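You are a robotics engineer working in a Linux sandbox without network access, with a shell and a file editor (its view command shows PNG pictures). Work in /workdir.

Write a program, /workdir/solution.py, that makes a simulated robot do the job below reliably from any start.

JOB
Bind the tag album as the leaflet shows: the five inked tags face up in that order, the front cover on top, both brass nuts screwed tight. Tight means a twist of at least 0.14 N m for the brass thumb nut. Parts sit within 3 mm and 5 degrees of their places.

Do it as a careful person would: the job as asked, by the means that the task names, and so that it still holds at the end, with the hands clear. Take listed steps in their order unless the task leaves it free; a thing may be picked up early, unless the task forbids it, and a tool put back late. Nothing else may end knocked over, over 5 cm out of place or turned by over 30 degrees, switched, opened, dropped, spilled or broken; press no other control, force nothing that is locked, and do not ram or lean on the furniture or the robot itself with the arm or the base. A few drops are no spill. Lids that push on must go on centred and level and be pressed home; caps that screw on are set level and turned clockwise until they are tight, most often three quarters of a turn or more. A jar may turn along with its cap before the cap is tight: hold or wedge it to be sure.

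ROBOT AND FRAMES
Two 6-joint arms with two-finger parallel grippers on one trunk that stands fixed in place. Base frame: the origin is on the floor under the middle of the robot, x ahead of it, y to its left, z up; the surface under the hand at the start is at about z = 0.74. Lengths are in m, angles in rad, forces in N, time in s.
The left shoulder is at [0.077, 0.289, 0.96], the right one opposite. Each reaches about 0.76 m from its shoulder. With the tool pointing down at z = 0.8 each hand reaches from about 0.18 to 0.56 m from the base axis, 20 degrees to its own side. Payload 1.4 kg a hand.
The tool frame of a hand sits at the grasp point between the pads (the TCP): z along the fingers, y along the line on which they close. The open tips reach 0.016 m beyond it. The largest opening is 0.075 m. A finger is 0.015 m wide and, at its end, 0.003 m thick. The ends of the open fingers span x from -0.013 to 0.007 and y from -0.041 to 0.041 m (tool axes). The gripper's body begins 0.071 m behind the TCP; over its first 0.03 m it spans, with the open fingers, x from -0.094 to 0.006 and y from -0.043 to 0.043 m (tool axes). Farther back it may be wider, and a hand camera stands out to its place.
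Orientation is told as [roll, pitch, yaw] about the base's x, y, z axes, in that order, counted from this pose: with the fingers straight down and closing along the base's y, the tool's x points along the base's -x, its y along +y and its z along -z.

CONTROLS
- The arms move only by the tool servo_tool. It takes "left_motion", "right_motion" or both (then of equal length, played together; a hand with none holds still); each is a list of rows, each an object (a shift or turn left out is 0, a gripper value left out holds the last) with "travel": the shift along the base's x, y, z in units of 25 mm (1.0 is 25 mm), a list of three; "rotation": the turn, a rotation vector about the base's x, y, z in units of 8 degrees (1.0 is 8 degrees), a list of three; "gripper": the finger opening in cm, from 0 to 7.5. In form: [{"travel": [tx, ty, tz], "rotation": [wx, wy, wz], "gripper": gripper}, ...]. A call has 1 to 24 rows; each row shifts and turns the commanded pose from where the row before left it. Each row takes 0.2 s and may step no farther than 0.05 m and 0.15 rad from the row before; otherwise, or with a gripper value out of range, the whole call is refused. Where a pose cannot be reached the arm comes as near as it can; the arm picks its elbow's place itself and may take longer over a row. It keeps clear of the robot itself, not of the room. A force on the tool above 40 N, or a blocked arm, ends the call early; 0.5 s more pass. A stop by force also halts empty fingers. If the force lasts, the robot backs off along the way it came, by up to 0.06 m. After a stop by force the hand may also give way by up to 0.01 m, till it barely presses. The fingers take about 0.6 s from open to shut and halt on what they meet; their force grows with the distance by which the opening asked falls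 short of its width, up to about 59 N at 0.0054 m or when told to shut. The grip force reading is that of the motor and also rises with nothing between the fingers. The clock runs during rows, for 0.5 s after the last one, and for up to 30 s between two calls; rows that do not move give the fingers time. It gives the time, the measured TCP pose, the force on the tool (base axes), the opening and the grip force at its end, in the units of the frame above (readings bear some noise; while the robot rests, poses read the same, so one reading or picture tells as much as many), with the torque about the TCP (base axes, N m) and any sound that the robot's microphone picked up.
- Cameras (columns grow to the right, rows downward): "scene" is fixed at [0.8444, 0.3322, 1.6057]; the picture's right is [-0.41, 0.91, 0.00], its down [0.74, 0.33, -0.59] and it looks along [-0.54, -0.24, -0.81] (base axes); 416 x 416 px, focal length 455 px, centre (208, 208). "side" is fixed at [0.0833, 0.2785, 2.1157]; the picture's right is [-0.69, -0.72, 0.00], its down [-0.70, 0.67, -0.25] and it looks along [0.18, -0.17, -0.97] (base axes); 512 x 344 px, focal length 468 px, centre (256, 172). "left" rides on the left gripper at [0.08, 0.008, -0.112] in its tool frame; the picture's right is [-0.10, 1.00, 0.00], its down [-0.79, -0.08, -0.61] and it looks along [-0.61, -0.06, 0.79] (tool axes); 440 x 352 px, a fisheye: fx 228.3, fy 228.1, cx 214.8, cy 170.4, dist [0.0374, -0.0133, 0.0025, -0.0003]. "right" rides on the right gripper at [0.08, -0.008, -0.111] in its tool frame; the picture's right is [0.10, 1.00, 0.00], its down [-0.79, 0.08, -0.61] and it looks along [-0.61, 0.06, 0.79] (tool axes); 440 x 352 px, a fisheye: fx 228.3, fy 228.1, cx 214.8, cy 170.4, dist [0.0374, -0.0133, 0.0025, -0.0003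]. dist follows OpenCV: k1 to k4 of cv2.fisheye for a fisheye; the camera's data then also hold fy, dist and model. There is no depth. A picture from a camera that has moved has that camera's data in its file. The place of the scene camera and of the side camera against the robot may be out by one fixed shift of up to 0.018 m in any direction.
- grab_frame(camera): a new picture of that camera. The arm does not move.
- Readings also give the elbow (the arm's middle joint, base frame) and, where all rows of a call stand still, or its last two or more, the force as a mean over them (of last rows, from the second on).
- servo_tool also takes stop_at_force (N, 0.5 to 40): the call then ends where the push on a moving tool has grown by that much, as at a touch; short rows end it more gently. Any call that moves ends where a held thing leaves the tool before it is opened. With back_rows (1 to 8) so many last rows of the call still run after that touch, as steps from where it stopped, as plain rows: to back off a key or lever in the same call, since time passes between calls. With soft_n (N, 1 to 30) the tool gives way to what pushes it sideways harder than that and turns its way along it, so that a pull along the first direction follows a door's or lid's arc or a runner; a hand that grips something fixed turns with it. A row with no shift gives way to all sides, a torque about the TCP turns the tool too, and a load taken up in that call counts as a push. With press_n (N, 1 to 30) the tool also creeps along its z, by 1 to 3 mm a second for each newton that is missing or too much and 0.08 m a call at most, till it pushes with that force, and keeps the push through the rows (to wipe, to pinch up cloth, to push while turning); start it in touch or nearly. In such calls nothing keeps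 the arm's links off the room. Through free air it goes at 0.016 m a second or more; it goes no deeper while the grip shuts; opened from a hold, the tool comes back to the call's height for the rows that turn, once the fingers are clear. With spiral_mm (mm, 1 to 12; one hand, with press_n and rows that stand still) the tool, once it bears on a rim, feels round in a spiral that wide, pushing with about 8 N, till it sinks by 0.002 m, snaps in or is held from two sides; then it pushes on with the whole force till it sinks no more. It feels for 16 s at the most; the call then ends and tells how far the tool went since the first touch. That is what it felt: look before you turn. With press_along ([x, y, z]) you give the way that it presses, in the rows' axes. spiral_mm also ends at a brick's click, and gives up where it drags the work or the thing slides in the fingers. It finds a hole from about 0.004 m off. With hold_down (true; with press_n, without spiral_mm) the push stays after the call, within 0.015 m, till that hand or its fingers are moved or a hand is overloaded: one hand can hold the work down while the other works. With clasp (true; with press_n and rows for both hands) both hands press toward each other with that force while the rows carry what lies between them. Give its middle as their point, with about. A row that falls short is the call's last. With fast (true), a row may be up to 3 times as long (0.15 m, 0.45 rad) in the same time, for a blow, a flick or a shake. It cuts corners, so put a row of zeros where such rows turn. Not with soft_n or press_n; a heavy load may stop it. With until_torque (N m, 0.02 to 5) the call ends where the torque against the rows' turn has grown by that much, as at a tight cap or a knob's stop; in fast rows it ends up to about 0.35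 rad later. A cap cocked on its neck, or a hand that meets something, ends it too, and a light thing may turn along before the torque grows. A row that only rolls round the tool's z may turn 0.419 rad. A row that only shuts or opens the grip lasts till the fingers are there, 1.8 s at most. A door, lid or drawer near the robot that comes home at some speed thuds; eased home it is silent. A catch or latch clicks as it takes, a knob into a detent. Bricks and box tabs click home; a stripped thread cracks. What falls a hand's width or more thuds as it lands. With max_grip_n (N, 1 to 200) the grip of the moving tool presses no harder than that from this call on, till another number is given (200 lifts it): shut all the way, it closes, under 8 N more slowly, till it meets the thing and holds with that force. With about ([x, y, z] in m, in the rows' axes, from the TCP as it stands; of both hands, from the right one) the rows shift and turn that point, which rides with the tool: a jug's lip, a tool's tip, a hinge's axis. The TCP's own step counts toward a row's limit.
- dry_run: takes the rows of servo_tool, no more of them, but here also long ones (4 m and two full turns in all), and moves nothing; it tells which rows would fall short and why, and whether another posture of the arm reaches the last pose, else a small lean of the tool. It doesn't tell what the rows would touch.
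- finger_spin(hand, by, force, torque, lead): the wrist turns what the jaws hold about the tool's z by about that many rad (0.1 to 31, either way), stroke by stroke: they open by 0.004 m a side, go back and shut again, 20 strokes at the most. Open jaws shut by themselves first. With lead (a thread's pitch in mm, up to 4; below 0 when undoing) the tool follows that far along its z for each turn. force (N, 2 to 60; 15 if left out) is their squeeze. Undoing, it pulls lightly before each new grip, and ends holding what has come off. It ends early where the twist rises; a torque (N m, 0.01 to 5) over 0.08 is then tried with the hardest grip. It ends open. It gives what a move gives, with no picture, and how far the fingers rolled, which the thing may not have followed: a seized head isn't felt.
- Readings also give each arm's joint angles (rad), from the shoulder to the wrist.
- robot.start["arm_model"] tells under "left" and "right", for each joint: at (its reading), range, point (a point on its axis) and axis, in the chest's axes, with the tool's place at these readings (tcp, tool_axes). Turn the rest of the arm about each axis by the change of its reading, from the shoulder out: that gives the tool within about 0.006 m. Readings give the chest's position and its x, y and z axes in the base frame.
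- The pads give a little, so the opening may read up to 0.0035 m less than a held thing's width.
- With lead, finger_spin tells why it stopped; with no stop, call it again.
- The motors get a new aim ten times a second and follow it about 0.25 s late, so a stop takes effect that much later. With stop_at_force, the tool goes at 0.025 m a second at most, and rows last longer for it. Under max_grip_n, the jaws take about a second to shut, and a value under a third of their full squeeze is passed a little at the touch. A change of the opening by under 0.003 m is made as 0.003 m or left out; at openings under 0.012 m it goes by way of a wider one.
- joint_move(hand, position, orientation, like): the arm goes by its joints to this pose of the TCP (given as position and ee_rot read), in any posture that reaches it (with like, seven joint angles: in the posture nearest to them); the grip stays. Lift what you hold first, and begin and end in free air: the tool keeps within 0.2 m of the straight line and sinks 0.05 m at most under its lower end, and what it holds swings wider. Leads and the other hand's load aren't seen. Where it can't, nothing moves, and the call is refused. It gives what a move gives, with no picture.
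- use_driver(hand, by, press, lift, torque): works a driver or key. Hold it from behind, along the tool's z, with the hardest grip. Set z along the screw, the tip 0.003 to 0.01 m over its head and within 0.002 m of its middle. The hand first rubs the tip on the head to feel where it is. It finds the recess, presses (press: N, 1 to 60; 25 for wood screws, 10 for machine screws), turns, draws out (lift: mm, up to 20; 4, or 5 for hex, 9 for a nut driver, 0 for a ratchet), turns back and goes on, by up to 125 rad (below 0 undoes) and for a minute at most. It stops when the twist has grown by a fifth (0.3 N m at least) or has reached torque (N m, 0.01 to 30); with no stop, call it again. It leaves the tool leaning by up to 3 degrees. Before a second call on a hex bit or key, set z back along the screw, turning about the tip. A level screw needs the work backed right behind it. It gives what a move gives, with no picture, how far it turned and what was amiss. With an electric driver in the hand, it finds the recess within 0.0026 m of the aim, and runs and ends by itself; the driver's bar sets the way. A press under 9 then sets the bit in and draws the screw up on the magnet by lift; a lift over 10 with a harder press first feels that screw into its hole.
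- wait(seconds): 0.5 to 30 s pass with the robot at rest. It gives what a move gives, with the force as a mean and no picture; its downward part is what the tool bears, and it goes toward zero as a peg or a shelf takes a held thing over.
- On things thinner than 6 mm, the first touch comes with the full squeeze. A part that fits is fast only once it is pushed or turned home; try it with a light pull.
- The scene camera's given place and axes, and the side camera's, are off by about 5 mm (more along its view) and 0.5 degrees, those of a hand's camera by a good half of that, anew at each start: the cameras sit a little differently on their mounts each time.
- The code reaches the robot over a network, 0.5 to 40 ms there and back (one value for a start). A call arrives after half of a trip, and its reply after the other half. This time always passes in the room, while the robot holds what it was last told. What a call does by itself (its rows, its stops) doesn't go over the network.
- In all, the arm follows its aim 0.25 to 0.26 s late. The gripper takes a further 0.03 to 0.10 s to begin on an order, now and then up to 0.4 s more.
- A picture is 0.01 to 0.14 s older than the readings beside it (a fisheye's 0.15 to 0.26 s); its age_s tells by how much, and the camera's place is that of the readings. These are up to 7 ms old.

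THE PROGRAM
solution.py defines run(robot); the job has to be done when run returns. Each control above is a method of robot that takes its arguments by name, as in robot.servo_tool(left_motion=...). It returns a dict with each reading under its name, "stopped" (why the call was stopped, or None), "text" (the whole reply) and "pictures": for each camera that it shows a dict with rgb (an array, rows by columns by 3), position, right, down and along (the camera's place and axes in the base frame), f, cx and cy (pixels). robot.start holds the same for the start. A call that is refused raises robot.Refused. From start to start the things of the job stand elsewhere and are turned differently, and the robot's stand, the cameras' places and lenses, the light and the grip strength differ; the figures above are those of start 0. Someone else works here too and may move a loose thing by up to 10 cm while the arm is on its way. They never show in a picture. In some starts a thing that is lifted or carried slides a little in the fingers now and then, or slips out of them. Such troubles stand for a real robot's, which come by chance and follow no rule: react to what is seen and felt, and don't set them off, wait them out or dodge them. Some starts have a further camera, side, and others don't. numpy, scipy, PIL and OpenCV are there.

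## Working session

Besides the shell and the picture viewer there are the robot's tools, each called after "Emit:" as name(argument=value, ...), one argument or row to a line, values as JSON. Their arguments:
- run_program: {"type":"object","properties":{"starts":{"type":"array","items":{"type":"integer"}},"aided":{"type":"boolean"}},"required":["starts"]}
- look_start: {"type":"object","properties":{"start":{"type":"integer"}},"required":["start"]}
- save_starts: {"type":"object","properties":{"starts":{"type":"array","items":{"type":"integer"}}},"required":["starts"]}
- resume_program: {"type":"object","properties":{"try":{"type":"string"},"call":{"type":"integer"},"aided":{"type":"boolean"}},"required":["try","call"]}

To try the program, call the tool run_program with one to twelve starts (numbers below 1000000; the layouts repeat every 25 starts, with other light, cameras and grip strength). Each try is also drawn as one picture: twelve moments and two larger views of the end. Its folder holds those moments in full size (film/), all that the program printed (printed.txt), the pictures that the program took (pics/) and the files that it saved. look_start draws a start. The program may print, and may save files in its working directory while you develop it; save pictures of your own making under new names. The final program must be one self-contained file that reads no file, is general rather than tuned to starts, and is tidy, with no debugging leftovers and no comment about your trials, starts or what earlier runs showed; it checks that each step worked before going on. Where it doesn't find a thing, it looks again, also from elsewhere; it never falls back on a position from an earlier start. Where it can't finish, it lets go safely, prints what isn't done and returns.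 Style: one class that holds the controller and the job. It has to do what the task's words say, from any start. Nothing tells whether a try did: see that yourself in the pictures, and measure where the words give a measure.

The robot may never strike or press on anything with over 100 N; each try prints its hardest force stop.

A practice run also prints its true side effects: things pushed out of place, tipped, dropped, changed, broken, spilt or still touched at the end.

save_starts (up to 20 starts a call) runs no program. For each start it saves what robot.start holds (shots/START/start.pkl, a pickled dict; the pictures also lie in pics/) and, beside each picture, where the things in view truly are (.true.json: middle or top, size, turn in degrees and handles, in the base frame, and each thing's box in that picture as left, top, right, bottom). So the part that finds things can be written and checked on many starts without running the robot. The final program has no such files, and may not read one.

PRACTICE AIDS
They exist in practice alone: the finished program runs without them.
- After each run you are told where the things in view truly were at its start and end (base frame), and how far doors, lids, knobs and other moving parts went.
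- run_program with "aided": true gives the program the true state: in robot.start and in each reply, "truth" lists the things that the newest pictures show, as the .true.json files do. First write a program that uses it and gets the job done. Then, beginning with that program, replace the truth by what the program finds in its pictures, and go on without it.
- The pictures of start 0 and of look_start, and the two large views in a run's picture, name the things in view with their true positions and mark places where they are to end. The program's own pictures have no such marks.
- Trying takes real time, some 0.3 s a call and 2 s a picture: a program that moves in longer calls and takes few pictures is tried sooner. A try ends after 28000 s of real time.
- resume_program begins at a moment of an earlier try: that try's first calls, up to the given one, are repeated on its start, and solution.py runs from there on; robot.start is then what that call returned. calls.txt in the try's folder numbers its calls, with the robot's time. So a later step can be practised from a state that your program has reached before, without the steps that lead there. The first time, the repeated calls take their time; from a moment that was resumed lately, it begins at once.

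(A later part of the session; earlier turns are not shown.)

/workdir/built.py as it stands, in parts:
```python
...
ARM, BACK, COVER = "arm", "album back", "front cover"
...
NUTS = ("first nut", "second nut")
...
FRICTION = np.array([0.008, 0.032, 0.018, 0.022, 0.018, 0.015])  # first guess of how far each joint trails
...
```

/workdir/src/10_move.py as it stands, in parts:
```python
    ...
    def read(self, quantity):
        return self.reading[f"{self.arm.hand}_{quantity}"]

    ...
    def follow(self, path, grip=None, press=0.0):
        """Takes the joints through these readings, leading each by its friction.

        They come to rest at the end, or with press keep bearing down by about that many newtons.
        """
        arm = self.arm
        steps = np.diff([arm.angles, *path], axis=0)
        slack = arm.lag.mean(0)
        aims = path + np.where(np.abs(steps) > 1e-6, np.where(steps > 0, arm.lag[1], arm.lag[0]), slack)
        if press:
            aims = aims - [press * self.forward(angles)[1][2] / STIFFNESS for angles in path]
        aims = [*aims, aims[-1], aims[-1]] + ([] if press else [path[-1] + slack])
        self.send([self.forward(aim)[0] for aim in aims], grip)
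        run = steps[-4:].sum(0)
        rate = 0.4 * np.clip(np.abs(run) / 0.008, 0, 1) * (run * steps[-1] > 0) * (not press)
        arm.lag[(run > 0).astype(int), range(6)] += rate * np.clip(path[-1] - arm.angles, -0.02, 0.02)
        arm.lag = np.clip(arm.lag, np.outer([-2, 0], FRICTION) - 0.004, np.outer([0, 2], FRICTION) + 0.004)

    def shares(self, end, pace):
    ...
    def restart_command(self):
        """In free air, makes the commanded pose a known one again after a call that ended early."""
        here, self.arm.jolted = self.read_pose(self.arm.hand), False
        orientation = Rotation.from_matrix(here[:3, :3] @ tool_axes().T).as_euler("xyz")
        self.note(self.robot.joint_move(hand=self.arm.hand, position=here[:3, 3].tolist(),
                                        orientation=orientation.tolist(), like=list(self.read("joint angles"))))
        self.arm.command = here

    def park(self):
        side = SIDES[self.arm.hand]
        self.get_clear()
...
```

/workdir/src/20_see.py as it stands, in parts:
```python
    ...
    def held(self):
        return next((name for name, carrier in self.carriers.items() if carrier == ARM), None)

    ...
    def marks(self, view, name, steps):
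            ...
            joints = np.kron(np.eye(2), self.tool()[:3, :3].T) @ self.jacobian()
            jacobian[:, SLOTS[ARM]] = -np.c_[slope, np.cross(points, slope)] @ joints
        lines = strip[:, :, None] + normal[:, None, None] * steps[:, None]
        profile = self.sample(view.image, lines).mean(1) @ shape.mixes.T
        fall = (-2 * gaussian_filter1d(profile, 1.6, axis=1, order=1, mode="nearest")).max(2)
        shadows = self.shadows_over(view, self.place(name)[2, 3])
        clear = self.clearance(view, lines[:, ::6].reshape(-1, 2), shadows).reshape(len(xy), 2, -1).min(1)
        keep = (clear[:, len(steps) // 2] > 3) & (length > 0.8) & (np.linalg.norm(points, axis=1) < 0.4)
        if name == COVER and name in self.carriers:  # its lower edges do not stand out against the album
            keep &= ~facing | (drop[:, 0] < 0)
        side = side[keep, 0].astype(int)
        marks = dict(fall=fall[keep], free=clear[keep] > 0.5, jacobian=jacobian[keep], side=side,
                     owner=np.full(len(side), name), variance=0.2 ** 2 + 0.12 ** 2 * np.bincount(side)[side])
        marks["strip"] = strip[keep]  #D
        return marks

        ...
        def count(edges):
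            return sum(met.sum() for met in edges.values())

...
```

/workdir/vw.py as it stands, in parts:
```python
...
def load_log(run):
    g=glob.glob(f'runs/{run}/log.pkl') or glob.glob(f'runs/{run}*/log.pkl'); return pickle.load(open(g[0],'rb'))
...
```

```bash
cd /workdir && cat src/40_job.py
```

```text
    # ------------------------------------------------------------------ taking and placing

    def watch(self, name):
        """Looks, and makes sure that a part is still about where it was."""
        before = self.place(name)
        view = self.look(name)
        if name not in self.places or np.linalg.norm(gap(before, self.place(name)) * [1, 1, 1, 0, 0, 0.1]) > 0.03:
            raise RuntimeError(f"the {name} is not where it was")
        return view

    def approach(self, name, goal, heights, grip=None):
        """Goes over a pose, which may change with what is seen of a part, and comes down towards it in steps."""
        start, end = self.tool(), raised(goal(), heights[0])
        legs = int(np.linalg.norm(end[:3, 3] - start[:3, 3]) / 0.13)
        for share in np.arange(1, legs + 1) / (legs + 1):
            halt = shifted(start, gap(start, end) * share)
            if self.solve(halt) is not None:
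                self.move(halt)
                self.watch(name)
        for height in heights:
            self.move(raised(goal(), height), grip=grip)
            self.watch(name)

    def settle(self, name, goal, weights, tries):
        """Looks and corrects until the weighted miss from the goal is under one, or a little more in the end."""
        start = self.tool()
        for attempt in range(tries):
            self.watch(name)
            if np.linalg.norm(gap(start, goal())[:3]) > 0.03:
                break
            miss = np.linalg.norm(weights @ gap(self.tool(), goal()))
            self.say("settle", attempt, round(miss, 2), gap(self.tool(), goal()) * 1000)  #D
            if miss < 1 + 0.07 * attempt:
                return
            self.nudge(goal(), weights)
        raise RuntimeError(f"the hand does not come to rest at the {name}")

    def take(self, name, grip, opening, sizes, force, widths, lift):
        """Takes a part with the tool at a pose in its frame; sizes say how exactly, widths what the fingers should read."""
        def goal():
            return self.place(name) @ grip

        self.approach(name, goal, (0.06, 0.02), opening)
        self.move(goal(), 0.03)
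        self.settle(name, goal, tolerances(flat(0, 0, 0, yaw_of(goal())), *sizes), 12)
        width = self.set_grip(0.0, force)
        self.say("grip", name, width, self.read("gripper_force"))  #D
        if not widths[0] < width < widths[1]:
            raise RuntimeError(f"the fingers missed the {name}")
        self.origin = SimpleNamespace(name=name, angles=self.arm.angles, opening=opening)
        self.put(name, self.in_tool(name), [0.002, 0.002, 0, 0, 0, 0] + 0.2 * SHAPES[name].slide * (name not in NUTS), ARM)
        self.look()
        self.rise(lift)
        met = self.look().edges[name]
        if len(met) >= 8 and met.mean() < 0.4:
            raise RuntimeError(f"the {name} did not come up with the fingers")

    def release(self, opening):
        name = self.held()
        self.lay(name, self.place(name), 0.003)
        self.set_grip(opening)

    def put_back(self):
        """Returns what the hand holds to where it was taken."""
        for height in (0.04, 0.001):
            self.move(raised(self.tool(self.origin.angles), height), 0.06)
        self.release(self.origin.opening)
        self.forget(self.origin.name)
        self.rise(0.05)

    # ------------------------------------------------------------------ onto the posts

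    def posts_for(self, name):
        return POSTS if name in LEAVES else POSTS[[NUTS.index(name)]]

    def holes(self, name):
        """The lower ends of a part's holes, in its own frame."""
        return np.c_[POSTS, [-SHAPES[name].thickness] * 2] if name in LEAVES else np.array([[0, 0, -NUT_HEIGHT]])

    def heights(self, name):
        """How far the held part's holes are above the posts' tops."""
        return apply(inv(self.place(BACK)) @ self.place(name), self.holes(name))[:, 2] - (POST_HEIGHT - CHAMFER)

    def feel(self, name):
        """Looks after a move in touch, in which the held part and the album may both have shifted."""
        self.doubt(name, 0.12 * SHAPES[name].slide, keep=True)
        self.doubt(BACK, [0.001, 0.001, 0, 0, 0, 0.015], keep=True)
        self.look(trusting=True)

    def aim(self, name, seat):
        """Brings the held part to where a short swing down takes it to the seat, a pose on the album's back."""
        def goal():
            return self.place(BACK) @ seat @ inv(self.places[name])

        shoulder = self.jacobian()[:, 1] / self.jacobian()[2, 1]
        rows = [*np.eye(6)[3:] / [[0.04], [0.04], [0.2]]]
        for hole in apply(self.place(BACK) @ seat, self.holes(name)):
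            motion = np.c_[np.eye(3), np.cross(np.eye(3), hole - goal()[:3, 3]).T]
            slope = motion @ shoulder
            rows += [*(motion[:2] - np.outer(slope[:2] / slope[2], motion[2])) / 0.0008, motion[2] / 0.003]
        self.move(shifted(goal(), shoulder * 0.006), 0.03)
        self.settle(BACK, lambda: shifted(goal(), shoulder * 0.006), np.array(rows), 20)

    def lower(self, name, entry, depth):
        """Lowers the held part, pushing harder where it sticks.

        It swings down until its holes are past the posts' tops by entry, and then goes straight on to depth.
        """
        in_hand, stalls = apply(self.places[name], self.holes(name)), 0
        for attempt in range(12):
            before = self.heights(name)
            slide = np.linalg.norm(apply(self.places[name], self.holes(name)) - in_hand, axis=1).max()
            self.say("lower", attempt, (np.c_[apply(inv(self.place(BACK)) @ self.place(name), self.holes(name))[:, :2] - self.posts_for(name), before] * 1000).ravel(), round(slide * 1000, 1), stalls, self.read("wrist_force"))  #D
            entered = before.max() < -entry
            if entered and before.min() < 0.002 - depth or stalls > 3 or slide > 0.004 and not entered:
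                return
            if entered:
                self.move(raised(self.tool(), -min(before.min() + depth, 0.01)), 0.015, press=0.2 + 1.5 * stalls)
            else:
                self.swing(-before.max() - 0.005, 0.01, press=0.2 + 1.5 * stalls)
            self.feel(name)
            stalls = stalls + 1 if self.heights(name).max() > before.max() - 0.0015 else 0

    def leaf_goes_on(self, name):
        depth = POST_HEIGHT - self.stack_height() - 0.006
        self.lower(name, 0.0035, depth)
        return self.heights(name).max() < -min(depth - 0.003, 0.008)

    def album_follows(self, name):
        """Pulls lightly on the held nut; the album comes up with a nut that is on its post."""
        low, before = self.arm.angles, self.heights(name)[0]
        for _ in range(4):
            missing = 0.0065 - gap(self.tool(low), self.tool())[2]
            if missing > 0.0012:
                self.swing(missing, 0.01)
        self.doubt(ARM, ARM_DOUBT / 6, keep=True)
        self.feel(name)
        self.say("pull", round(before * 1000, 1), self.heights(name) * 1000)  #D
        return self.heights(name)[0] < before + 0.0015

    def nut_goes_on(self, name):
        self.lower(name, 0.0016, 0.003)
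        height = self.heights(name)[0]
        if height > CHAMFER:  # it stands on the post's top, which tells how far it truly is from the camera
            ray = self.places[name][:3, 3] - self.arm.mount[:3, 3]
            drop = min(height - CHAMFER, 0.0015)
            self.places[name] = pose(-drop * ray / (self.tool()[2, :3] @ ray)) @ self.places[name]
            return False
        if height > -0.0018:
            if not self.album_follows(name):
                return False
            self.swing(-0.008, 0.01, press=1.0)
        return True

    def slip_on(self, name, seat, goes_on):
        """Puts the held part over the posts; after a miss it aims a little to one side or another.

        seat is its pose on the album's back as its holes meet the posts' tops.
        """
        self.doubt(BACK, [0.002, 0.002, 0, 0, 0, 0.02], keep=True)
        self.approach(BACK, lambda: self.place(BACK) @ seat @ inv(self.places[name]), (0.04, 0.016))
        for dx, dy in ((0, 0), (0, 0), (-0.0012, 0), (0.0012, 0), (0, 0.0012), (0, -0.0012)):
            self.aim(name, seat @ flat(dx, dy))
            if goes_on(name):
                return
            self.rise(0.012 - min(self.heights(name).min(), 0))
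        self.rise(0.03)
        self.put_back()
        raise RuntimeError(f"the {name} does not go onto the posts")

    # ------------------------------------------------------------------ the album's place

    def work_spot(self):
        """A pose between the boards' near ends where both hands reach the album and one can turn its nuts."""
        for name in BOARDS.values():
            self.hand_for(name)
        left, right = (apply(self.whereabouts(name), np.c_[SHAPES[name].outline, np.zeros(4)]) for name in BOARDS.values())
        x = np.clip(min(left[:, 0].min(), right[:, 0].min()) + 0.005, 0.38, 0.42)
        low, high = right[:, 1].max() + 0.08, left[:, 1].min() - 0.08

        def strain(y):
            near, far = sorted(self.distance(hand, POSTS[1] + [x, y]) for hand in SIDES)
            return max(near, far - 0.075, 0.455) + 0.1 * abs(y + 0.03)

        return flat(x, min(np.linspace(low, high, 15), key=strain), SHAPES[BACK].level)

    def album_ready(self):
        miss = gap(self.whereabouts(BACK), self.work_spot())
        return np.linalg.norm(miss[:2] + [0.01, 0]) < 0.04 and (abs(miss[5]) < 0.3 or COVER in self.stack)

    def arrange(self):
        """Brings the album to the work spot if it is not there."""
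        for _ in range(4):
            hand = self.hand_for(BACK)
            if self.album_ready():
                return
            self.use(hand)
            self.locate(BACK)
            self.shift_album(self.work_spot())
        raise RuntimeError("the album does not get to the work spot")

    def shift_album(self, spot):
        """Carries the album by a post to a spot, and turns it as far towards the spot's yaw as the wrist allows."""
        here = self.place(BACK)
        height = max(self.stack_height() + 0.0085, POST_HEIGHT - 0.009)
        for share, lean, roll, post in product((1, 0.7, 0.4, 0), (0.15, 0.3, 0.45, 0.6),
                                               sorted(np.linspace(-1.8, 1.8, 13), key=abs), POSTS):
            point = apply(here, [*post, height])
            grip = inv(here) @ grip_pose(point, self.heading(point) + roll, lean)
            there = flat(*spot[:3, 3], yaw_of(here) + share * wrap(yaw_of(spot) - yaw_of(here)))
            if self.reaches(here @ grip, there @ grip):
                break
        else:
            raise RuntimeError("the album is out of reach")
        self.say("shift", share, lean, roll, post)  #D
        lift = 0.006 if self.stack else 0.035
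        self.take(BACK, grip, 0.04, (0.002, 0.004, 0.002, 0.04, 0.06, 0.2), 200, (0.001, 0.021), lift)
        self.move(raised(there, lift) @ inv(self.places[BACK]), 0.08)
        self.look()
        for _ in range(2):
            self.move(there @ inv(self.places[BACK]), 0.03)
            self.look()
        there = flat(*self.place(BACK)[:2, 3], SHAPES[BACK].level, yaw_of(self.place(BACK)))
        self.release(0.04)
        self.lay(BACK, there, 0.003)
        self.doubt(ARM, ARM_DOUBT / 5, keep=True)
        self.look(BACK)
        self.rise(0.05)
        self.look(BACK)

    # ------------------------------------------------------------------ leaves and nuts

    def fetch(self, name, take):
        """Gets a part into the nearer hand, with the album ready and found by that hand."""
        if not self.held():
            self.arrange()
            self.use(self.hand_for(name))
            apart = np.linalg.norm(gap(self.whereabouts(name), self.whereabouts(BACK))[:2])
            if BACK not in self.places and (apart > 0.08 or name in NUTS):
                self.locate(BACK)
            self.locate(name)
            take(name)
        if BACK not in self.places:
            self.locate(BACK)

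    def take_leaf(self, name):
        shape, place = SHAPES[name], self.place(name)
        sides = apply(place, [(0, side * (shape.width / 2 + 0.002), -shape.thickness) for side in (-1, 1)])
        depth = shape.thickness + np.clip(min(side[2] - self.floor(side) for side in sides) / 2, 0.001, 0.004)
        on_album = raised(self.whereabouts(BACK), POST_HEIGHT)
        for shift, lean in product((0, -0.015, 0.015, -0.03, 0.03, 0.038), (0.35, 0.45, 0.25, 0.55, 0.15, 0.05)):
            grip = grip_pose(np.array([shift, 0, -depth]), 0, lean, TIP)
            if self.reaches(place @ grip, on_album @ grip):
                self.say("leaf grip", shift, lean, round(depth, 4))  #D
                return self.take(name, grip, 0.072, (0.005, 0.002, 0.0015, 0.025, 0.04, 0.04), LEAF_GRIP,
                                 (shape.width - 0.004, shape.width + 0.003), 0.04)
        raise RuntimeError(f"the {name} is out of reach")

    def covers_album(self, name):
        """Whether a leaf that has left the fingers lies on the album and hides what was on top."""
        album = self.whereabouts(BACK)
        self.locate(name)
        place = self.place(name)
        if album is None or np.linalg.norm(gap(album, place) * [1, 1, 0, 0, 0, 0.1]) > 0.04:
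            return False
        view = self.look()
        chart = self.chart(view, SHAPES[BACK].level + self.stack_height(), SHAPES[[BACK, *self.stack][-1]].colour)
        beyond = (np.abs(apply(inv(place), np.dstack([GRID, GRID[..., :1] * 0 + place[2, 3]]))[..., :2])
                  - SHAPES[name].outline.max(0)).max(2)
        self.say("covers", ((chart > 0) & (beyond > 0.006) & (beyond < 0.03)).sum())  #D
        return ((chart > 0) & (beyond > 0.006) & (beyond < 0.03)).sum() < 60

    def lies_flat(self, name):
        """Looks whether the leaf last put on lies flat and square on the album."""
        self.doubt(name, [0.0015, 0.0015, 0.004, 0.08, 0.04, 0.03])
        self.look()
        self.get_clear()
        view = self.look()
        if name not in self.places or view.edges[name].mean() < 0.55:
            raise RuntimeError(f"the {name} is not on the album")
        miss = gap(flat(0, 0, self.stack_height()), self.places[name])
        self.say("seated", name, round(view.edges[name].mean(), 2), miss * 1000)  #D
        return (np.abs(miss) < [0.003, 0.003, 0.004, 0.09, 0.06, 0.07]).all()

    def press_down(self):
        """Pushes a leaf that hangs on the posts down with the shut fingertips between them."""
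        def goal():
            spot = apply(self.place(BACK), [*POSTS.mean(0), self.stack_height()])
            return grip_pose(spot, yaw_of(self.place(BACK)), 0.35, TIP)

        self.approach(BACK, goal, (0.06, 0.035), 0.0)
        self.move(goal(), 0.02, press=1.0)
        self.rise(0.04)
        self.set_grip(0.07)

    def add_leaf(self, name):
        if self.held() or self.origin.name != name or not self.covers_album(name):
            self.fetch(name, self.take_leaf)
            self.slip_on(name, flat(0, 0, POST_HEIGHT - CHAMFER + SHAPES[name].thickness), self.leaf_goes_on)
            self.release(0.07)
        self.lay(BACK, flat(*self.place(name)[:2, 3], SHAPES[BACK].level, yaw_of(self.place(name))), 0.002)
        self.stack.append(name)
        try:
            self.load_album()
            if not self.lies_flat(name):
                self.press_down()
                self.load_album()
                if not self.lies_flat(name):
                    raise RuntimeError(f"the {name} does not lie flat on the album")
        except RuntimeError:
            self.stack.pop()
            self.forget(BACK)
            raise
        self.load_album()

    def take_nut(self, name):
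        """Takes a nut so that the hand can also hold it over its post."""
        place = self.place(name)
        post = apply(self.place(BACK), [*POSTS[NUTS.index(name)], POST_HEIGHT + NUT_HEIGHT])
        self.lay(name, flat(*place[:3, 3], self.heading(place[:3, 3])), 0.003)
        for lean in (0.25, 0.35, 0.45, 0.55, 0.62, 0.15):
            grip = grip_pose(np.array([0, 0, -0.0035]), 0, lean)
            if self.reaches(self.place(name) @ grip, flat(*post, self.heading(post)) @ grip):
                self.say("nut grip", lean)  #D
                return self.take(name, grip, 0.038, (0.0015, 0.003, 0.0015, 0.03, 0.05, 0.2), 25, (0.0175, 0.021), 0.04)
        raise RuntimeError(f"the {name} is out of reach")

    def add_nut(self, name):
        self.fetch(name, self.take_nut)
        top = [*POSTS[NUTS.index(name)], POST_HEIGHT - CHAMFER + NUT_HEIGHT]
        yaw = self.heading(apply(self.place(BACK), top)) - yaw_of(self.place(BACK))
        self.slip_on(name, flat(*top, yaw), self.nut_goes_on)
        self.release(0.045)
        self.turned[name] = 0.0
        self.load_album()
        self.say("nut seen", self.look().edges[name].mean(), self.places[name][:3, 3] * 1000)  #D

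    def at_nut(self, name, roll):
        """Tool pose with the pads round a nut on its post and the fingertips just clear of the cover."""
        point = apply(self.place(BACK), [*self.places[name][:2, 3], self.stack_height() + 0.0095])
        return grip_pose(point, self.heading(point) + roll, STROKE_LEAN)

    def grip_nut(self, name):
        def goal():
            return self.at_nut(name, STROKE)

        if np.linalg.norm(apply(self.tool(), PAD) - apply(goal(), PAD)) > 0.012:
            self.get_clear()
            self.approach(BACK, goal, (0.05, 0.025), 0.045)
            self.move(goal(), 0.03)
        else:
            self.move(goal())
        self.settle(BACK, goal, tolerances(flat(0, 0, 0, yaw_of(goal())), 0.0015, 0.002, 0.0015, 0.035, 0.05, 0.1), 12)
        width = self.set_grip(0.0)
        self.say("grip", name, width, self.read("gripper_force"))  #D
        if width < 0.0175 and self.turned[name] < 2 * np.pi:
            del self.turned[name]
            raise RuntimeError(f"the {name} is not on its post")
        if not 0.0175 < width < 0.021:
            raise RuntimeError(f"the fingers missed the {name}")

    def stroke(self, name):
        """Turns the gripped nut clockwise, bearing down so that the album stays; True once it is tight."""
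        twists, first = self.twists[name], len(self.twists[name])
        centre, start, album = apply(self.at_nut(name, 0), PAD), self.turned[name], yaw_of(self.place(BACK))
        seat = 2 * np.pi * (POST_HEIGHT - NUT_SOCKET - self.stack_height()) / PITCH
        x, y = POSTS[NUTS.index(name)]
        roll, along = STROKE, 0.0
        while roll > 0.1 - STROKE and along < 0.25:
            extra = np.array(twists[-3:]) - np.median(twists) if len(twists) > 3 else np.zeros(1)
            rising, near = extra.mean() > 0.045 or extra[-1] > 0.09, self.turned[name] > seat - 4
            roll -= min(0.2 if rising else 0.5 if near else 1.6, roll + STROKE)
            self.move(grip_pose(centre, self.heading(centre) + roll, STROKE_LEAN), press=self.press)
            lever = self.tool()[:3, 3] - apply(self.tool(), PAD)
            twists.append(self.read("moment")[2] + np.cross(lever, self.read("wrist_force"))[2])
            self.turned[name] = start + STROKE - roll - along
            if self.read("width") < 0.0172:
                raise RuntimeError(f"the {name} slipped in the fingers")
            self.doubt(BACK, [0.002, 0.002, 0, 0, 0, 0], keep=True)
            self.spread[SLOTS[BACK], SLOTS[BACK]] += 0.1 ** 2 * np.outer(*[[y, -x, 0, 0, 0, 1]] * 2)
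            self.look(BACK)
            if BACK not in self.places:
                raise RuntimeError(f"the album turned with the {name}")
            along = wrap(album - yaw_of(self.place(BACK)))
            self.turned[name] = start + STROKE - roll - along
            self.say("turn", round(self.turned[name], 2), round(twists[-1], 3), round(np.median(twists), 3), "along", round(along, 2), self.read("wrist_force"), self.read("width"))  #D
            if near and len(twists) >= first + 3 and np.mean(twists[-3:]) > np.median(twists) + 0.13:
                return True
        if along >= 0.25:
            self.press = min(self.press + 2, 20)
        return False

    def screw(self, name):
        """Gives a nut one stroke, having first put it on its post if it is not there."""
        if name not in self.turned:
            self.add_nut(name)
        self.arrange()
        post = apply(self.whereabouts(BACK), [*POSTS[NUTS.index(name)], 0])
        if self.distance(self.arm.hand, post) > 0.475:
            self.use(self.nearest(post))
        if BACK not in self.places:
            self.locate(BACK)
        self.grip_nut(name)
        self.felt[name] += self.stroke(name)
        self.follow(np.array([self.arm.angles]))
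        self.set_grip(0.045)
        self.doubt(BACK, [0.002, 0.002, 0, 0, 0, 0.04], keep=True)
        self.load_album()
        self.watch(BACK)

    # ------------------------------------------------------------------ the whole job

    def back_off(self, keep_hold):
        """Gets the hand into free air after a mishap."""
        name = self.held()
        if name and self.read("width") < (0.0008 if name == BACK else 0.7 * SHAPES[name].width):
            self.forget(name)
        if not self.held():
            self.set_grip(min(0.075, max(0.045, self.read("width") + 0.02)))
        self.get_clear()
        if self.arm.jolted:
            self.restart_command()
        if self.held() == BACK or self.held() and not keep_hold:
            self.put_back()
        if not self.held():
            self.forget_all()
            self.arm.offset = self.arm.usual_offset

    def persist(self, step, *arguments):
        """Does a step, and after a mishap takes it up again from what is then seen; tells whether it got done."""
        for attempt in range(10):
            try:
                if attempt:
                    self.back_off(keep_hold=attempt % 3)
                step(*arguments)
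                self.arm.usual_offset = self.arm.offset
                return True
            except (RuntimeError, self.robot.Refused) as mishap:
                print(f"Mishap: {mishap}.")
                self.say("MISHAP", mishap)  #D
        return False

    def steps(self):
        yield self.use, "left"
        yield from ((self.survey, hand) for hand in ("right", "left"))
        yield from ((self.add_leaf, name) for name in LEAVES)
        yield from ((self.screw, name) for name, _ in product(NUTS, range(30)) if self.felt[name] < 2)

    def run(self):
        if not all(self.persist(*step) for step in self.steps()):
            self.persist(self.back_off, False)
        self.persist(self.park)
        undone = [name for name in LEAVES if name not in self.stack] + [name for name in NUTS if self.felt[name] < 2]
        print("Not done: " + ", ".join(undone) + "." if undone else "The album is bound and both nuts are tight.")
```

```bash
cd /workdir && cat mk.py && ls && cat n5.py | head -80 && cat j1.py
```

```text
"""mk.py exp.py [run call]: builds solution.py for a practice run, optionally with the state at a grab_frame call embedded; mk.py final: the tidy program"""
import sys,glob,pickle,zlib,base64,numpy as np
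from dv import *
src=''.join(open(f).read() for f in sorted(glob.glob('src/*.py')))
if sys.argv[1]=='final':
    open('solution.py','w').write(''.join(l for l in src.splitlines(True) if not l.rstrip().endswith('#D'))+'\ndef run(robot):\n    AlbumBinder(robot).run()\n'); sys.exit()
src+=open('devlog.py').read()
if len(sys.argv)>2:
    L=pickle.load(open(glob.glob(f'runs/{sys.argv[2]}/log.pkl')[0],'rb')); i=int(sys.argv[3]); m=dict(L[i][3]); m.pop('edges')
    st=dict(L[0][2]); st['pictures']={k:{a:b for a,b in p.items() if a!='rgb'} for k,p in st['pictures'].items()}
    reading=[r for n,k,r,_ in L[:i+1] if 'left_position' in r][-1]; reading={k:v for k,v in reading.items() if k!='pictures'}
    src+='BLOB=%r\n'%base64.b64encode(zlib.compress(pickle.dumps((st,m,reading))))
open('solution.py','w').write(src+open(sys.argv[1]).read())
a10.py
a11.py
a12.py
a13.py
a2.py
a3.py
a4.py
a5.py
a6.py
a7.py
a8.py
a9.py
built.py
c1.pkl
c1.py
c2.py
c3.pkl
c3.py
c4.py
c5.py
c6.py
c7.py
cam.py
col.pkl
col2.pkl
d1.py
d2.py
d3.py
d3a.err
d3b.err
d4.py
devh.py
devlog.py
dv.py
e1.py
ev.py
exp10.py
exp11.py
exp12.py
exp13.py
exp14.py
exp15.py
exp16.py
exp17.py
exp18.py
exp19.py
exp2.py
exp3.py
exp4.py
exp5.py
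exp6.py
exp7.py
exp8.py
exp9.py
f1.py
f2.py
full.py
j1.py
j2.py
k1.py
k2.py
kin.py
layouts.pkl
lf.py
m1.py
m2.py
m3.py
mk.py
mont.py
n1.py
n2.pkl
n2.py
n3.py
n4.py
n5.py
n5_c.pkl
n5_o.pkl
nut1.pkl
nut2.pkl
o1.py
pics
plot.py
r1.pkl
r2.pkl
runs
shots
solution.py
src
src_v1
src_v2
src_v3
src_v4
start0
t1.py
t2.py
t3.py
t4.py
t5.py
t6.py
tr.py
tr2.py
v
vm.py
vw.py
from vw import *
S=build(); C=[c for c in pickle.load(open('n2.pkl','rb')) if not(c['run']=='028_start26' and c['grip']>300)]
def pic(e,h):
    p=dict(e[2]['pictures'][h]); p['rgb']=cv2.imdecode(p['jpg'],1); return p
def run_one(L,c,mode):
    notes=[l.split() for l in open(f"runs/{c['run']}/notes.txt")]
    i0=max(int(w[0]) for w in notes if w[3:5]==['nut','grip'] and int(w[0])<c['grip']); n=c['n']
    b,v,m=restore(S,L,i0); b.say=lambda *a:None; b.mode=mode
    p=b.place(n); b.lay(n,S.flat(*p[:2,3],0.748+S.NUT_HEIGHT if p[2,3]>0.757 and p[2,3]<0.763 else p[2,3],b.heading(p[:3,3])),0.003)
    if 'z' in mode: b.doubt(n,[.003,.003,0,0,0,0])
    for i in range(i0+1,c['calls'][0]+1):
        e=L[i]
        if e[0]=='grab_frame': b.examine(b.make_view(pic(e,b.arm.hand)),[n] if not b.held() else [])
        elif 'left_position' in e[2]: b.note(e[2])
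        if i==c['grip']:
            if n not in b.places: return np.full(6,np.nan)
            pick=b.in_tool(n)[:3,3]*1000; b.put(n,b.in_tool(n),[.002,.002,0,0,0,0],S.ARM)
    T=np.mean(c['T'],0)
    return np.r_[c['A']@(pick-T),c['A']@(b.places[n][:3,3]*1000-T)]
orig=S.AlbumBinder.marks
def marks(s,view,name,steps):
    if name not in S.NUTS: return orig(s,view,name,steps)
    full=S.SHAPES[name].marks; eye=S.apply(S.inv(s.in_tool(name)),s.arm.mount[:3,3]); f=(full[:,2:4]@eye[:2])/np.linalg.norm(eye[:2])
    lim=.5 if 'c' in s.mode else 0 if 'h' in s.mode else 2
    if 'H' in s.mode and name==s.held(): lim=0
    S.SHAPES[name].marks=full[f<lim]
    try: return orig(s,view,name,steps)
    finally: S.SHAPES[name].marks=full
S.AlbumBinder.marks=marks
modes=sys.argv[1].split(','); R={m:[] for m in modes}; last=None
for c in C:
    if c['run']!=last: L=load_log(c['run']); last=c['run']
    for m in modes: R[m].append(run_one(L,c,m))
for m in modes:
    X=np.array(R[m]); print(m,'mean',np.nanmean(X,0),'sd',np.nanstd(X,0),'ray',np.sort(X[:,3]).round(1)[[0,1,2,3,4,-4,-3,-2,-1]])
pickle.dump(R,open('n5_%s.pkl'%modes[0],'wb'))
from vw import *
S=build(); L=load_log(sys.argv[1]); lo,hi=map(int,sys.argv[2].split('-'))
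np.set_printoptions(precision=0,suppress=True,linewidth=220,formatter={'float':'{:5.0f}'.format})
prev=None
for i in range(lo,hi+1):
    if L[i][0]=='grab_frame' and isinstance(L[i][3],dict):
        b,v,m=restore(S,L,i); a=b.arm; off=a.offset; a.offset=np.zeros(6); b.leeway=lambda q:1; c=b.solve(a.command,a.angles)
        print(i,'q',a.angles*1000,'cmd-q',(c-a.angles)*1000,'lag-',a.lag[0]*1000,'lag+',a.lag[1]*1000)
```

```bash
cd /workdir && rm -rf src_v5 && cp -r src src_v5 && python - <<'EOF'
import re
def sub(f,a,b):
    s=open(f).read(); assert s.count(a)==1,(f,a,s.count(a)); open(f,'w').write(s.replace(a,b))
sub('src/20_see.py','''        if name == COVER and name in self.carriers:  # its lower edges do not stand out against the album
            keep &= ~facing | (drop[:, 0] < 0)
''','''        if name == COVER and name in self.carriers:  # its lower edges do not stand out against the album
            keep &= ~facing | (drop[:, 0] < 0)
        if name in NUTS and name == self.held():  # its foot shows beyond the near half of its rim
            keep &= ~facing
''')
sub('src/40_job.py','if len(met) >= 8 and met.mean() < 0.4:','if len(met) >= 5 and met.mean() < 0.4:')
sub('src/10_move.py','''        arm.lag = np.clip(arm.lag, np.outer([-2, 0], FRICTION) - 0.004, np.outer([0, 2], FRICTION) + 0.004)
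''','''        lead = np.clip((arm.lag[1] - arm.lag[0]) / 2, 0.3 * FRICTION, 2 * FRICTION)
        arm.lag = np.clip(arm.lag.mean(0), -0.06, 0.06) + [-lead, lead]
''')
sub('src/10_move.py','''        """In free air, makes the commanded pose a known one again after a call that ended early."""''',
 '''        """In free air, makes the commanded pose a known one again: it drifts, and is lost when a call ends early."""''')
sub('src/10_move.py','''        self.arm.command = here

''','''        self.arm.command = here
        self.arm.lag -= self.arm.lag.mean(0)

''')
EOF
grep -n "slip\|left the tool" runs/02[3-8]_*/notes.txt | head -30; python j1.py 028_start36 700-800 | head -30
```

```text
runs/023_start5/notes.txt:70:145 ! servo_tool stopped in row 6 (left hand): the held thing left the tool; the commanded pose is now the measured one []
runs/023_start5/notes.txt:71:145 187s l MISHAP the left arm stopped early (stopped in row 6 (left hand): the held thing left the tool; the commanded pose is now the measured one)
runs/023_start5/notes.txt:72:146 ! servo_tool stopped in row 4 (left hand): the held thing left the tool; the commanded pose is now the measured one []
runs/023_start5/notes.txt:73:146 188s l MISHAP the left arm stopped early (stopped in row 4 (left hand): the held thing left the tool; the commanded pose is now the measured one)
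runs/023_start5/notes.txt:79:164 ! servo_tool stopped in row 3 (right hand): the held thing left the tool; the commanded pose is now the measured one []
runs/023_start5/notes.txt:80:164 219s r MISHAP the right arm stopped early (stopped in row 3 (right hand): the held thing left the tool; the commanded pose is now the measured one)
runs/024_start0/notes.txt:86:185 ! servo_tool stopped in row 9 (left hand): the held thing left the tool; the commanded pose is now the measured one []
runs/024_start0/notes.txt:87:185 267s l MISHAP the left arm stopped early (stopped in row 9 (left hand): the held thing left the tool; the commanded pose is now the measured one)
runs/024_start5/notes.txt:57:109 ! servo_tool stopped in row 10 (left hand): the held thing left the tool; the commanded pose is now the measured one []
runs/024_start5/notes.txt:58:109 167s l MISHAP the left arm stopped early (stopped in row 10 (left hand): the held thing left the tool; the commanded pose is now the measured one)
runs/024_start7/notes.txt:104:259 ! servo_tool stopped in row 3 (right hand): the held thing left the tool; the commanded pose is now the measured one []
runs/024_start7/notes.txt:105:259 356s r MISHAP the right arm stopped early (stopped in row 3 (right hand): the held thing left the tool; the commanded pose is now the measured one)
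runs/026_start45/notes.txt:30:40 ! servo_tool stopped in row 5 (left hand): the held thing left the tool; the commanded pose is now the measured one []
runs/026_start45/notes.txt:31:40 79s l MISHAP the left arm stopped early (stopped in row 5 (left hand): the held thing left the tool; the commanded pose is now the measured one)
runs/026_start45/notes.txt:123:279 ! servo_tool stopped in row 7 (right hand): the held thing left the tool; the commanded pose is now the measured one []
runs/026_start45/notes.txt:124:279 364s r MISHAP the right arm stopped early (stopped in row 7 (right hand): the held thing left the tool; the commanded pose is now the measured one)
runs/026_start46/notes.txt:110:251 ! servo_tool stopped in row 7 (right hand): the held thing left the tool; the commanded pose is now the measured one []
runs/026_start46/notes.txt:111:251 332s r MISHAP the right arm stopped early (stopped in row 7 (right hand): the held thing left the tool; the commanded pose is now the measured one)
runs/028_start37/notes.txt:31:43 ! servo_tool stopped in row 24 (right hand): the held thing left the tool; the commanded pose is now the measured one []
runs/028_start37/notes.txt:32:43 92s r MISHAP the right arm stopped early (stopped in row 24 (right hand): the held thing left the tool; the commanded pose is now the measured one)
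runs/028_start37/notes.txt:75:170 ! servo_tool stopped in row 4 (left hand): the held thing left the tool; the commanded pose is now the measured one []
runs/028_start37/notes.txt:76:170 254s l MISHAP the left arm stopped early (stopped in row 4 (left hand): the held thing left the tool; the commanded pose is now the measured one)
runs/028_start42/notes.txt:161:344 ! servo_tool stopped in row 3 (right hand): the held thing left the tool; the commanded pose is now the measured one []
runs/028_start42/notes.txt:162:344 434s r MISHAP the right arm stopped early (stopped in row 3 (right hand): the held thing left the tool; the commanded pose is now the measured one)
runs/028_start42/notes.txt:172:366 ! servo_tool stopped in row 1 (right hand): the held thing left the tool; the commanded pose is now the measured one []
runs/028_start42/notes.txt:173:366 464s r MISHAP the right arm stopped early (stopped in row 1 (right hand): the held thing left the tool; the commanded pose is now the measured one)
runs/028_start42/notes.txt:204:432 ! servo_tool stopped in row 1 (right hand): the held thing left the tool; the commanded pose is now the measured one []
runs/028_start42/notes.txt:205:432 558s r MISHAP the right arm stopped early (stopped in row 1 (right hand): the held thing left the tool; the commanded pose is now the measured one)
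runs/028_start42/notes.txt:213:450 ! servo_tool stopped in row 2 (right hand): the held thing left the tool; the commanded pose is now the measured one []
runs/028_start42/notes.txt:214:450 585s r MISHAP the right arm stopped early (stopped in row 2 (right hand): the held thing left the tool; the commanded pose is now the measured one)
701 q [  557   702  1682   770  1721  1513] cmd-q [   12    46    22    50    57    13] lag- [   -6   -29   -40     1   -17    -9] lag+ [   15    30    -4    39    22    20]
704 q [  553   700  1682   764  1719  1513] cmd-q [    8     3   -22    26     5     5] lag- [   -6   -29   -40     1   -17    -9] lag+ [   15    30    -4    39    22    20]
708 q [  674   499  1695   866  1573   -33] cmd-q [    6     9   -39    28     1     6] lag- [   -6   -25   -40     2   -18    -9] lag+ [   15    30    -4    42    22    20]
710 q [  754   548  1670   794  1573   -45] cmd-q [    7    20   -53    34     2     6] lag- [   -6   -25   -40     4   -18    -9] lag+ [   16    37    -4    42    22    20]
712 q [  756   628  1726   672  1578   -40] cmd-q [    7    12   -48    25     1     2] lag- [   -6   -25   -40     4   -18    -9] lag+ [   17    40    -4    42    22    20]
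714 q [  757   675  1726   609  1576   -40] cmd-q [    7     7   -26    28     3     4] lag- [   -6   -25   -40     4   -18    -9] lag+ [   17    39    -4    42    22    20]
716 q [  759   675  1728   607  1578   -40] cmd-q [    5     7   -28    30     1     4] lag- [   -6   -25   -40     4   -18    -9] lag+ [   17    39    -4    42    22    20]
718 q [  759   672  1728   614  1578   -40] cmd-q [    5    -3   -28    35     2     5] lag- [   -6   -29   -40     4   -18    -9] lag+ [   17    39    -4    47    22    20]
720 q [  731   658  1747   665  1496  -654] cmd-q [    9     7   -44    14    -2    -1] lag- [   -5   -28   -40     4   -19   -11] lag+ [   17    39    -4    45    22    20]
722 q [  733   667  1744   642  1494  -660] cmd-q [    7    11   -35    17    -1     4] lag- [   -5   -28   -40     1   -20   -11] lag+ [   17    42    -4    45    22    20]
724 q [  733   668  1740   646  1494  -660] cmd-q [    6    16   -39    21    -4    -1] lag- [   -5   -28   -40     1   -21   -13] lag+ [   17    45    -4    45    22    20]
726 q [  735   668  1742   646  1494  -660] cmd-q [    4    16   -41    21    -4    -1] lag- [   -5   -28   -40     1   -21   -13] lag+ [   17    45    -4    45    22    20]
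728 q [  733   564  1695   812  1496  -660] cmd-q [    8    15   -43    22    -2     4] lag- [   -5   -26   -40     1   -21   -13] lag+ [   17    45    -4    45    22    20]
730 q [  642   712  1459  1011  1426 -1600] cmd-q [   10     1   -39    22     4     9] lag- [   -4   -26   -40     1   -20   -10] lag+ [   17    42    -4    45    22    20]
732 q [  646   752  1487   932  1435 -1602] cmd-q [    7    -1   -29    21    -1     7] lag- [   -4   -26   -40     0   -20   -10] lag+ [   17    38    -4    45    22    20]
734 q [  646   787  1524   855  1431 -1599] cmd-q [    9     5   -34    21     3     4] lag- [   -4   -26   -40    -0   -20   -10] lag+ [   17    37    -4    45    22    19]
736 q [  646   787  1522   855  1431 -1585] cmd-q [    7     6   -36    22     1     6] lag- [   -4   -26   -40    -0   -20   -10] lag+ [   17    37    -4    45    22    20]
738 q [  646   787  1522   855  1431 -1583] cmd-q [    7     6   -38    22     1    10] lag- [   -4   -26   -40    -0   -20   -10] lag+ [   17    37    -4    45    22    22]
740 q [  646   787  1522   855  1431 -1578] cmd-q [    7     6   -37    22     1     6] lag- [   -4   -26   -40    -0   -20   -10] lag+ [   17    37    -4    45    22    21]
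742 q [  646   787  1522   855  1431 -1578] cmd-q [    7     6   -37    22     1     6] lag- [   -4   -26   -40    -0   -20   -10] lag+ [   17    37    -4    45    22    21]
744 q [  646   787  1520   855  1431 -1578] cmd-q [    7     6   -35    22     1     6] lag- [   -4   -26   -40    -0   -20   -10] lag+ [   17    37    -4    45    22    21]
746 q [  646   787  1518   855  1426 -1580] cmd-q [    7     6   -34    22     4     8] lag- [   -4   -26   -40    -0   -19   -10] lag+ [   17    37    -4    45    22    21]
748 q [  646   787  1517   855  1428 -1580] cmd-q [    7     6   -32    22     2     6] lag- [   -4   -26   -40    -0   -19   -10] lag+ [   17    37    -4    45    22    21]
750 q [  646   787  1517   855  1428 -1580] cmd-q [    7     6   -33    22     1     6] lag- [   -4   -26   -40    -0   -19   -10] lag+ [   17    37    -4    45    22    21]
752 q [  646   787  1517   855  1428 -1578] cmd-q [    7     6   -32    22     1     4] lag- [   -4   -26   -40    -0   -19   -10] lag+ [   17    37    -4    45    22    21]
754 q [  646   787  1517   855  1428 -1580] cmd-q [    7     6   -32    22     1     8] lag- [   -4   -26   -40    -0   -19   -10] lag+ [   17    37    -4    45    22    21]
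756 q [  646   787  1517   855  1428 -1580] cmd-q [    7     6   -32    22     1     6] lag- [   -4   -26   -40    -0   -19   -10] lag+ [   17    37    -4    45    22    21]
761 q [  623   571  1593   901  1571   -31] cmd-q [    8    11   -44    33     1     3] lag- [   -4   -23   -40     3   -19   -10] lag+ [   17    37    -4    48    22    20]
764 q [  649   709  1457  1009  1431 -1597] cmd-q [    8     7   -40    23     3     7] lag- [   -3   -23   -40     3   -19    -9] lag+ [   17    37    -4    48    22    20]
766 q [  648   742  1501   920  1431 -1604] cmd-q [    7     5   -36    26     2     4] lag- [   -3   -23   -40     3   -19   -10] lag+ [   17    36    -4    48    22    20]
```

```bash
cd /workdir && cat t6.py && cat dv.py | head -60 && cat vw.py | head -60 && cat devlog.py full.py
```

```text
from vw import *
run=sys.argv[1]; L=load_log(run); lo,hi=map(int,sys.argv[2].split('-')); last={}
for i in range(lo,hi+1):
    s=''
    for t in L[i][2].get('truth',[]):
        if any(k in t['name'] for k in sys.argv[3:]):
            v=(tuple(t['centre']),t['yaw'],t['tilt'])
            if v not in last.get(t['name'],[])[-2:]: s+=' | %s %s y%d t%d'%(t['name'].replace('album','').strip()[:6],t['centre'],t['yaw'],t['tilt']); last.setdefault(t['name'],[]).append(v)
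    if s: print(i,s)
import numpy as np, cv2, glob, pickle, types, json, sys
from mont import *
np.set_printoptions(precision=2,suppress=True,linewidth=220)
def build(extra=()):
    src=''.join(open(f).read() for f in sorted(glob.glob('/workdir/src/*.py'))+list(extra))
    open('/workdir/built.py','w').write(src)
    import importlib, built; return importlib.reload(built)
def draw(S,b,view,scale=2.5,shadows=True,rows=260):
    im=cv2.resize((255*(view.image/255.)**.8).astype(np.uint8),None,fx=scale,fy=scale,interpolation=cv2.INTER_CUBIC)
    P=lambda u:tuple(int(round(v)) for v in ((np.asarray(u)+.5)*scale-.5)*8)
    if shadows:
        for o in getattr(view,'gripper',[]): cv2.polylines(im,[np.array([P(u) for u in o])],True,(0,160,255),1,cv2.LINE_AA,3)
    for n,m in getattr(view,'edges',{}).items():
        for s,g in zip(m.strip,m.good): cv2.line(im,P(s[1]),P(s[-2]),(0,255,255) if g else (255,0,0),1,cv2.LINE_AA,3)
    if 'album back' in b.places:
        for p in S.POSTS: cv2.circle(im,P(b.pixels(view,S.apply(b.in_tool(view,'album back'),[*p,S.POST_HEIGHT]))),12,(255,255,255),-1,cv2.LINE_AA,3)
    for n in b.holder:
        for p in (S.POSTS if n in S.LEAVES else [(0,0)]): cv2.circle(im,P(b.pixels(view,S.apply(b.in_tool(view,n),[*p,0]))),24,(0,255,0),1,cv2.LINE_AA,3)
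    return im[:int(rows*scale)]
NAMES={'album back':'album back','album front cover':'front cover','album tag board':'left board','album cover board':'right board',**{c+' album tag':c+' tag' for c in('blue','green','yellow','orange','pink')}}
def true_places(S,things):
    out={}; k=0
    for t in things:
        n=NAMES.get(t['name'])
        if 'nut' in t['name']: n=S.NUTS[k]; k+=1
        if n: out[n]=S.flat(*t['centre'][:2],t['foot_top_z'][0]+(.012 if 'nut' in n else S.SHAPES[n].thickness),np.radians(t['yaw']+90))
    return out
import sys; from dv import *
def load_log(run):
    g=glob.glob(f'runs/{run}/log.pkl') or glob.glob(f'runs/{run}*/log.pkl'); return pickle.load(open(g[0],'rb'))
def restore(S,L,i):
    import copy
    class B(S.AlbumBinder):
        def say(s,*a): print('  ',*a)
    b=B(types.SimpleNamespace(start=L[0][2])); m=L[i][3]
    b.reading=[r for n,k,r,_ in L[:i+1] if 'left_position' in r][-1]
    b.__dict__.update(copy.deepcopy(m['state']))
    for h,d in m['arms'].items(): b.arms[h].__dict__.update(copy.deepcopy(d))
    b.arm=b.arms[m['hand']]; p=dict(L[i][2]['pictures'][m['hand']])
    if 'jpg' in p: p['rgb']=cv2.imdecode(p['jpg'],1)
    return b,b.make_view(p),m
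def replay(S,L,i):
    j=max(k for k in range(i) if L[k][0]=='grab_frame' and isinstance(L[k][3],dict))
    b,v,m=restore(S,L,j)
    for k in range(j+1,i):
        if 'left_position' in L[k][2]: b.note(L[k][2])
    p=dict(L[i][2]['pictures'][b.arm.hand])
    if 'jpg' in p: p['rgb']=cv2.imdecode(p['jpg'],1)
    return b,b.make_view(p)
def overlay(S,b,v,scale=2,box=(0,0,440,300),label=''):
    im=cv2.resize((255*(np.clip(v.image*np.median(b.arm.woods,axis=0)/128,0,255)/255.)**.75).astype(np.uint8),None,fx=scale,fy=scale,interpolation=cv2.INTER_CUBIC)
    P=lambda u:tuple(int(round(x)) for x in np.clip(((np.asarray(u,float)+.5)*scale-.5)*8,-1e6,1e6))
    for n,m in v.edges.items():
        for s,g in zip(v.strips.get(n,[]),m): cv2.line(im,P(s[1]),P(s[-2]),(0,255,255) if g else (255,0,0),1,cv2.LINE_AA,3)
    x0,y0,x1,y1=[int(t*scale) for t in box]; im=im[y0:y1,x0:x1].copy(); cv2.putText(im,str(label),(4,18),0,.6,(255,255,0),2); return im
def show(S,L,i,scale=2,box=(60,0,380,250),raw=False,gamma=.75):
    b,v,m=restore(S,L,i)
    im=cv2.resize((255*(np.clip(v.image*np.median(b.arm.woods,axis=0)/128,0,255)/255.)**gamma).astype(np.uint8),None,fx=scale,fy=scale,interpolation=cv2.INTER_CUBIC)
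    P=lambda u:tuple(int(round(x)) for x in np.clip(((np.asarray(u,float)+.5)*scale-.5)*8,-1e6,1e6))
    if not raw:
        for n,(st,good) in m['edges'].items():
            for s,g in zip(st,good): cv2.line(im,P(s[0]),P(s[1]),(0,255,255) if g else (255,0,0),1,cv2.LINE_AA,3)
        if S.BACK in b.places:
            for p in S.POSTS: cv2.circle(im,P(b.pixels(v,S.apply(b.in_tool(S.BACK),[*p,S.POST_HEIGHT]))),10,(255,255,255),-1,cv2.LINE_AA,3)
        n=b.held()
        if n:
            for p in (S.POSTS if n in S.LEAVES else [(0,0)]): cv2.circle(im,P(b.pixels(v,S.apply(b.in_tool(n),[*p,0]))),20,(0,255,0),1,cv2.LINE_AA,3)
    x0,y0,x1,y1=[int(t*scale) for t in box]; im=im[y0:y1,x0:x1].copy(); cv2.putText(im,str(i),(4,18),0,.6,(255,255,0),2); return im
if __name__=='__main__':
    import argparse; A=argparse.ArgumentParser(); A.add_argument('run'); A.add_argument('calls'); A.add_argument('-s',type=float,default=1.3); A.add_argument('-c',type=int,default=3); A.add_argument('-b',default='60,0,380,250'); A.add_argument('-r',action='store_true'); A.add_argument('-v',action='store_true'); a=A.parse_args()
    S=build(); L=load_log(a.run); idx=[]
    for t in a.calls.split(','):
        lo,hi=(t.split('-')*2)[:2]; idx+=[i for i in range(int(lo),min(int(hi)+1,len(L))) if L[i][0]=='grab_frame' and isinstance(L[i][3],dict)]
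    if a.v:
        for i in idx: print(i,{k:(round(x[1].mean(),2),len(x[1])) for k,x in L[i][3]['edges'].items()})
    save('v/a.png',mont([show(S,L,i,a.s,[int(x) for x in a.b.split(',')],a.r) for i in idx],a.c))

import pickle as _pickle, time as _time, traceback as _tb
class _Proxy:
    def __init__(s, robot):
        s._r = robot; s.start = robot.start; s.Refused = robot.Refused; s.log = [('start', {}, robot.start, None)]; s.tag = None; s.notes=[]
    def __getattr__(s, name):
        f = getattr(s._r, name)
        def call(**k):
            r = f(**k)
            if 'pictures' in r and name!='grab_frame': r['pictures']={}
            s.log.append((name, k, r, s.tag))
            if r.get('stopped') or 'reach' in r['text']: s.notes.append('%d ! %s %s %s'%(len(s.log) - 1, name, r.get('stopped'), [l for l in r['text'].split('\n') if 'reach' in l]))
            return r
        return call
    def save(s):
        for e in s.log:
            for p in e[2].get('pictures',{}).values():
                if isinstance(p.get('rgb'),np.ndarray) and e[0]!='start': p['jpg']=cv2.imencode('.jpg',p.pop('rgb'),[cv2.IMWRITE_JPEG_QUALITY,96,cv2.IMWRITE_JPEG_SAMPLING_FACTOR,cv2.IMWRITE_JPEG_SAMPLING_FACTOR_444])[1]
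        _pickle.dump(s.log, open('log.pkl', 'wb')); open('notes.txt','w').write('\n'.join(s.notes)+'\n')
np.set_printoptions(precision=1, suppress=True, linewidth=200, legacy='1.25')
_NAMES={'album back':BACK,'album front cover':COVER,'album tag board':'left board','album cover board':'right board',**{c+' album tag':c+' tag' for c in('blue','green','yellow','orange','pink')}}
_STATE=('places','carriers','hints','spread','origin','stack','turned','twists','felt','press')
class Dev(AlbumBinder):
    def say(s,*a): s.robot.notes.append('%d %.0fs %s '%(len(s.robot.log)-1,s.reading['time_s'],s.arm.hand[0])+' '.join(str(x) for x in a))
    def look(s,*a,**k):
        v=AlbumBinder.look(s,*a,**k); s.snap(v); return v
    def persist(s,step,*a):
        s.say('==',step.__name__,*a); return AlbumBinder.persist(s,step,*a)
    def snap(s,v):
        import copy
        s.robot.log[-1]=s.robot.log[-1][:3]+(dict(state=copy.deepcopy({k:getattr(s,k) for k in _STATE}),opening=v.opening,hand=s.arm.hand,
            arms={h:copy.deepcopy({k:x for k,x in vars(a).items() if k not in('known','axes','points','rest','limits','zero')}) for h,a in s.arms.items()},
            edges={n:(v.strips[n][:,[1,-2]].astype(np.float16),m) for n,m in v.edges.items() if len(m) and len(m)==len(v.strips[n])}),)
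def resume(p,blob):
    import base64,zlib
    st,m,reading=_pickle.loads(zlib.decompress(base64.b64decode(blob)))
    p.start=st; p.log[0]=('start',{},st,None); b=Dev(p); b.reading=reading
    b.__dict__.update(m['state'])
    for h,d in m['arms'].items(): b.arms[h].__dict__.update(d)
    b.arm=b.arms[m['hand']]
    return b
def guarded(robot,job):
    p=_Proxy(robot); t=_time.process_time()
    try: job(p)
    except Exception: _tb.print_exc()
    finally: p.save(); print('calls',len(p.log),'pictures',sum(e[0]=='grab_frame' for e in p.log),'cpu %.0f'%(_time.process_time()-t))

def run(robot):
    guarded(robot,lambda p:Dev(p).run())
```

```bash
cd /workdir && export OMP_NUM_THREADS=1 && cat > s1.py <<'EOF'
from vw import *
for f in sorted(sum([glob.glob(f'runs/{r}_*/notes.txt') for r in sys.argv[1:]],[])):
    N=open(f).read().split('\n'); ev=[int(l.split()[0]) for l in N if '!' in l and 'left the tool' in l]
    if not ev: continue
    L=load_log(f.split('/')[1])
    for i in ev:
        j=max(k for k in range(i) if L[k][0]=='grab_frame' and isinstance(L[k][3],dict)); st=L[j][3]['state']
        held=[n for n,c in st['carriers'].items() if c=='arm']
        if not held: continue
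        key='nut' if 'nut' in held[0] else held[0].split()[0] if 'tag' in held[0] else 'front cover' if 'cover' in held[0] else 'back'
        out=[]
        for k in range(i+1,min(i+14,len(L))):
            for t in L[k][2].get('truth',[]):
                if key in t['name']: 
                    v=(tuple(t['centre']),t['tilt'])
                    if v not in out: out.append(v)
        h=L[j][3]['hand']; print(f.split('/')[1],i,held,'tcp',L[i][2][h+'_position'],out[:4])
EOF
python s1.py 024 025 026 027 028
```

```text
024_start0 185 ['yellow tag'] tcp [0.3651, -0.0175, 0.7732] [((0.369, -0.012, 0.752), 0)]
024_start5 109 ['blue tag'] tcp [0.3929, -0.0564, 0.7718] [((0.394, -0.058, 0.76), 27)]
026_start45 40 ['album back'] tcp [0.3952, 0.1492, 0.8087] [((0.403, 0.118, 0.755), 0)]
026_start45 279 ['front cover'] tcp [0.3136, -0.1459, 0.8117] [((0.317, -0.161, 0.758), 0)]
026_start46 251 ['front cover'] tcp [0.4154, -0.1707, 0.8161] [((0.416, -0.186, 0.758), 0)]
028_start37 43 ['album back'] tcp [0.3879, -0.0331, 0.8056] [((0.394, -0.07, 0.755), 0)]
028_start37 170 ['green tag'] tcp [0.3694, -0.0403, 0.7758] [((0.365, -0.045, 0.75), 0)]
```

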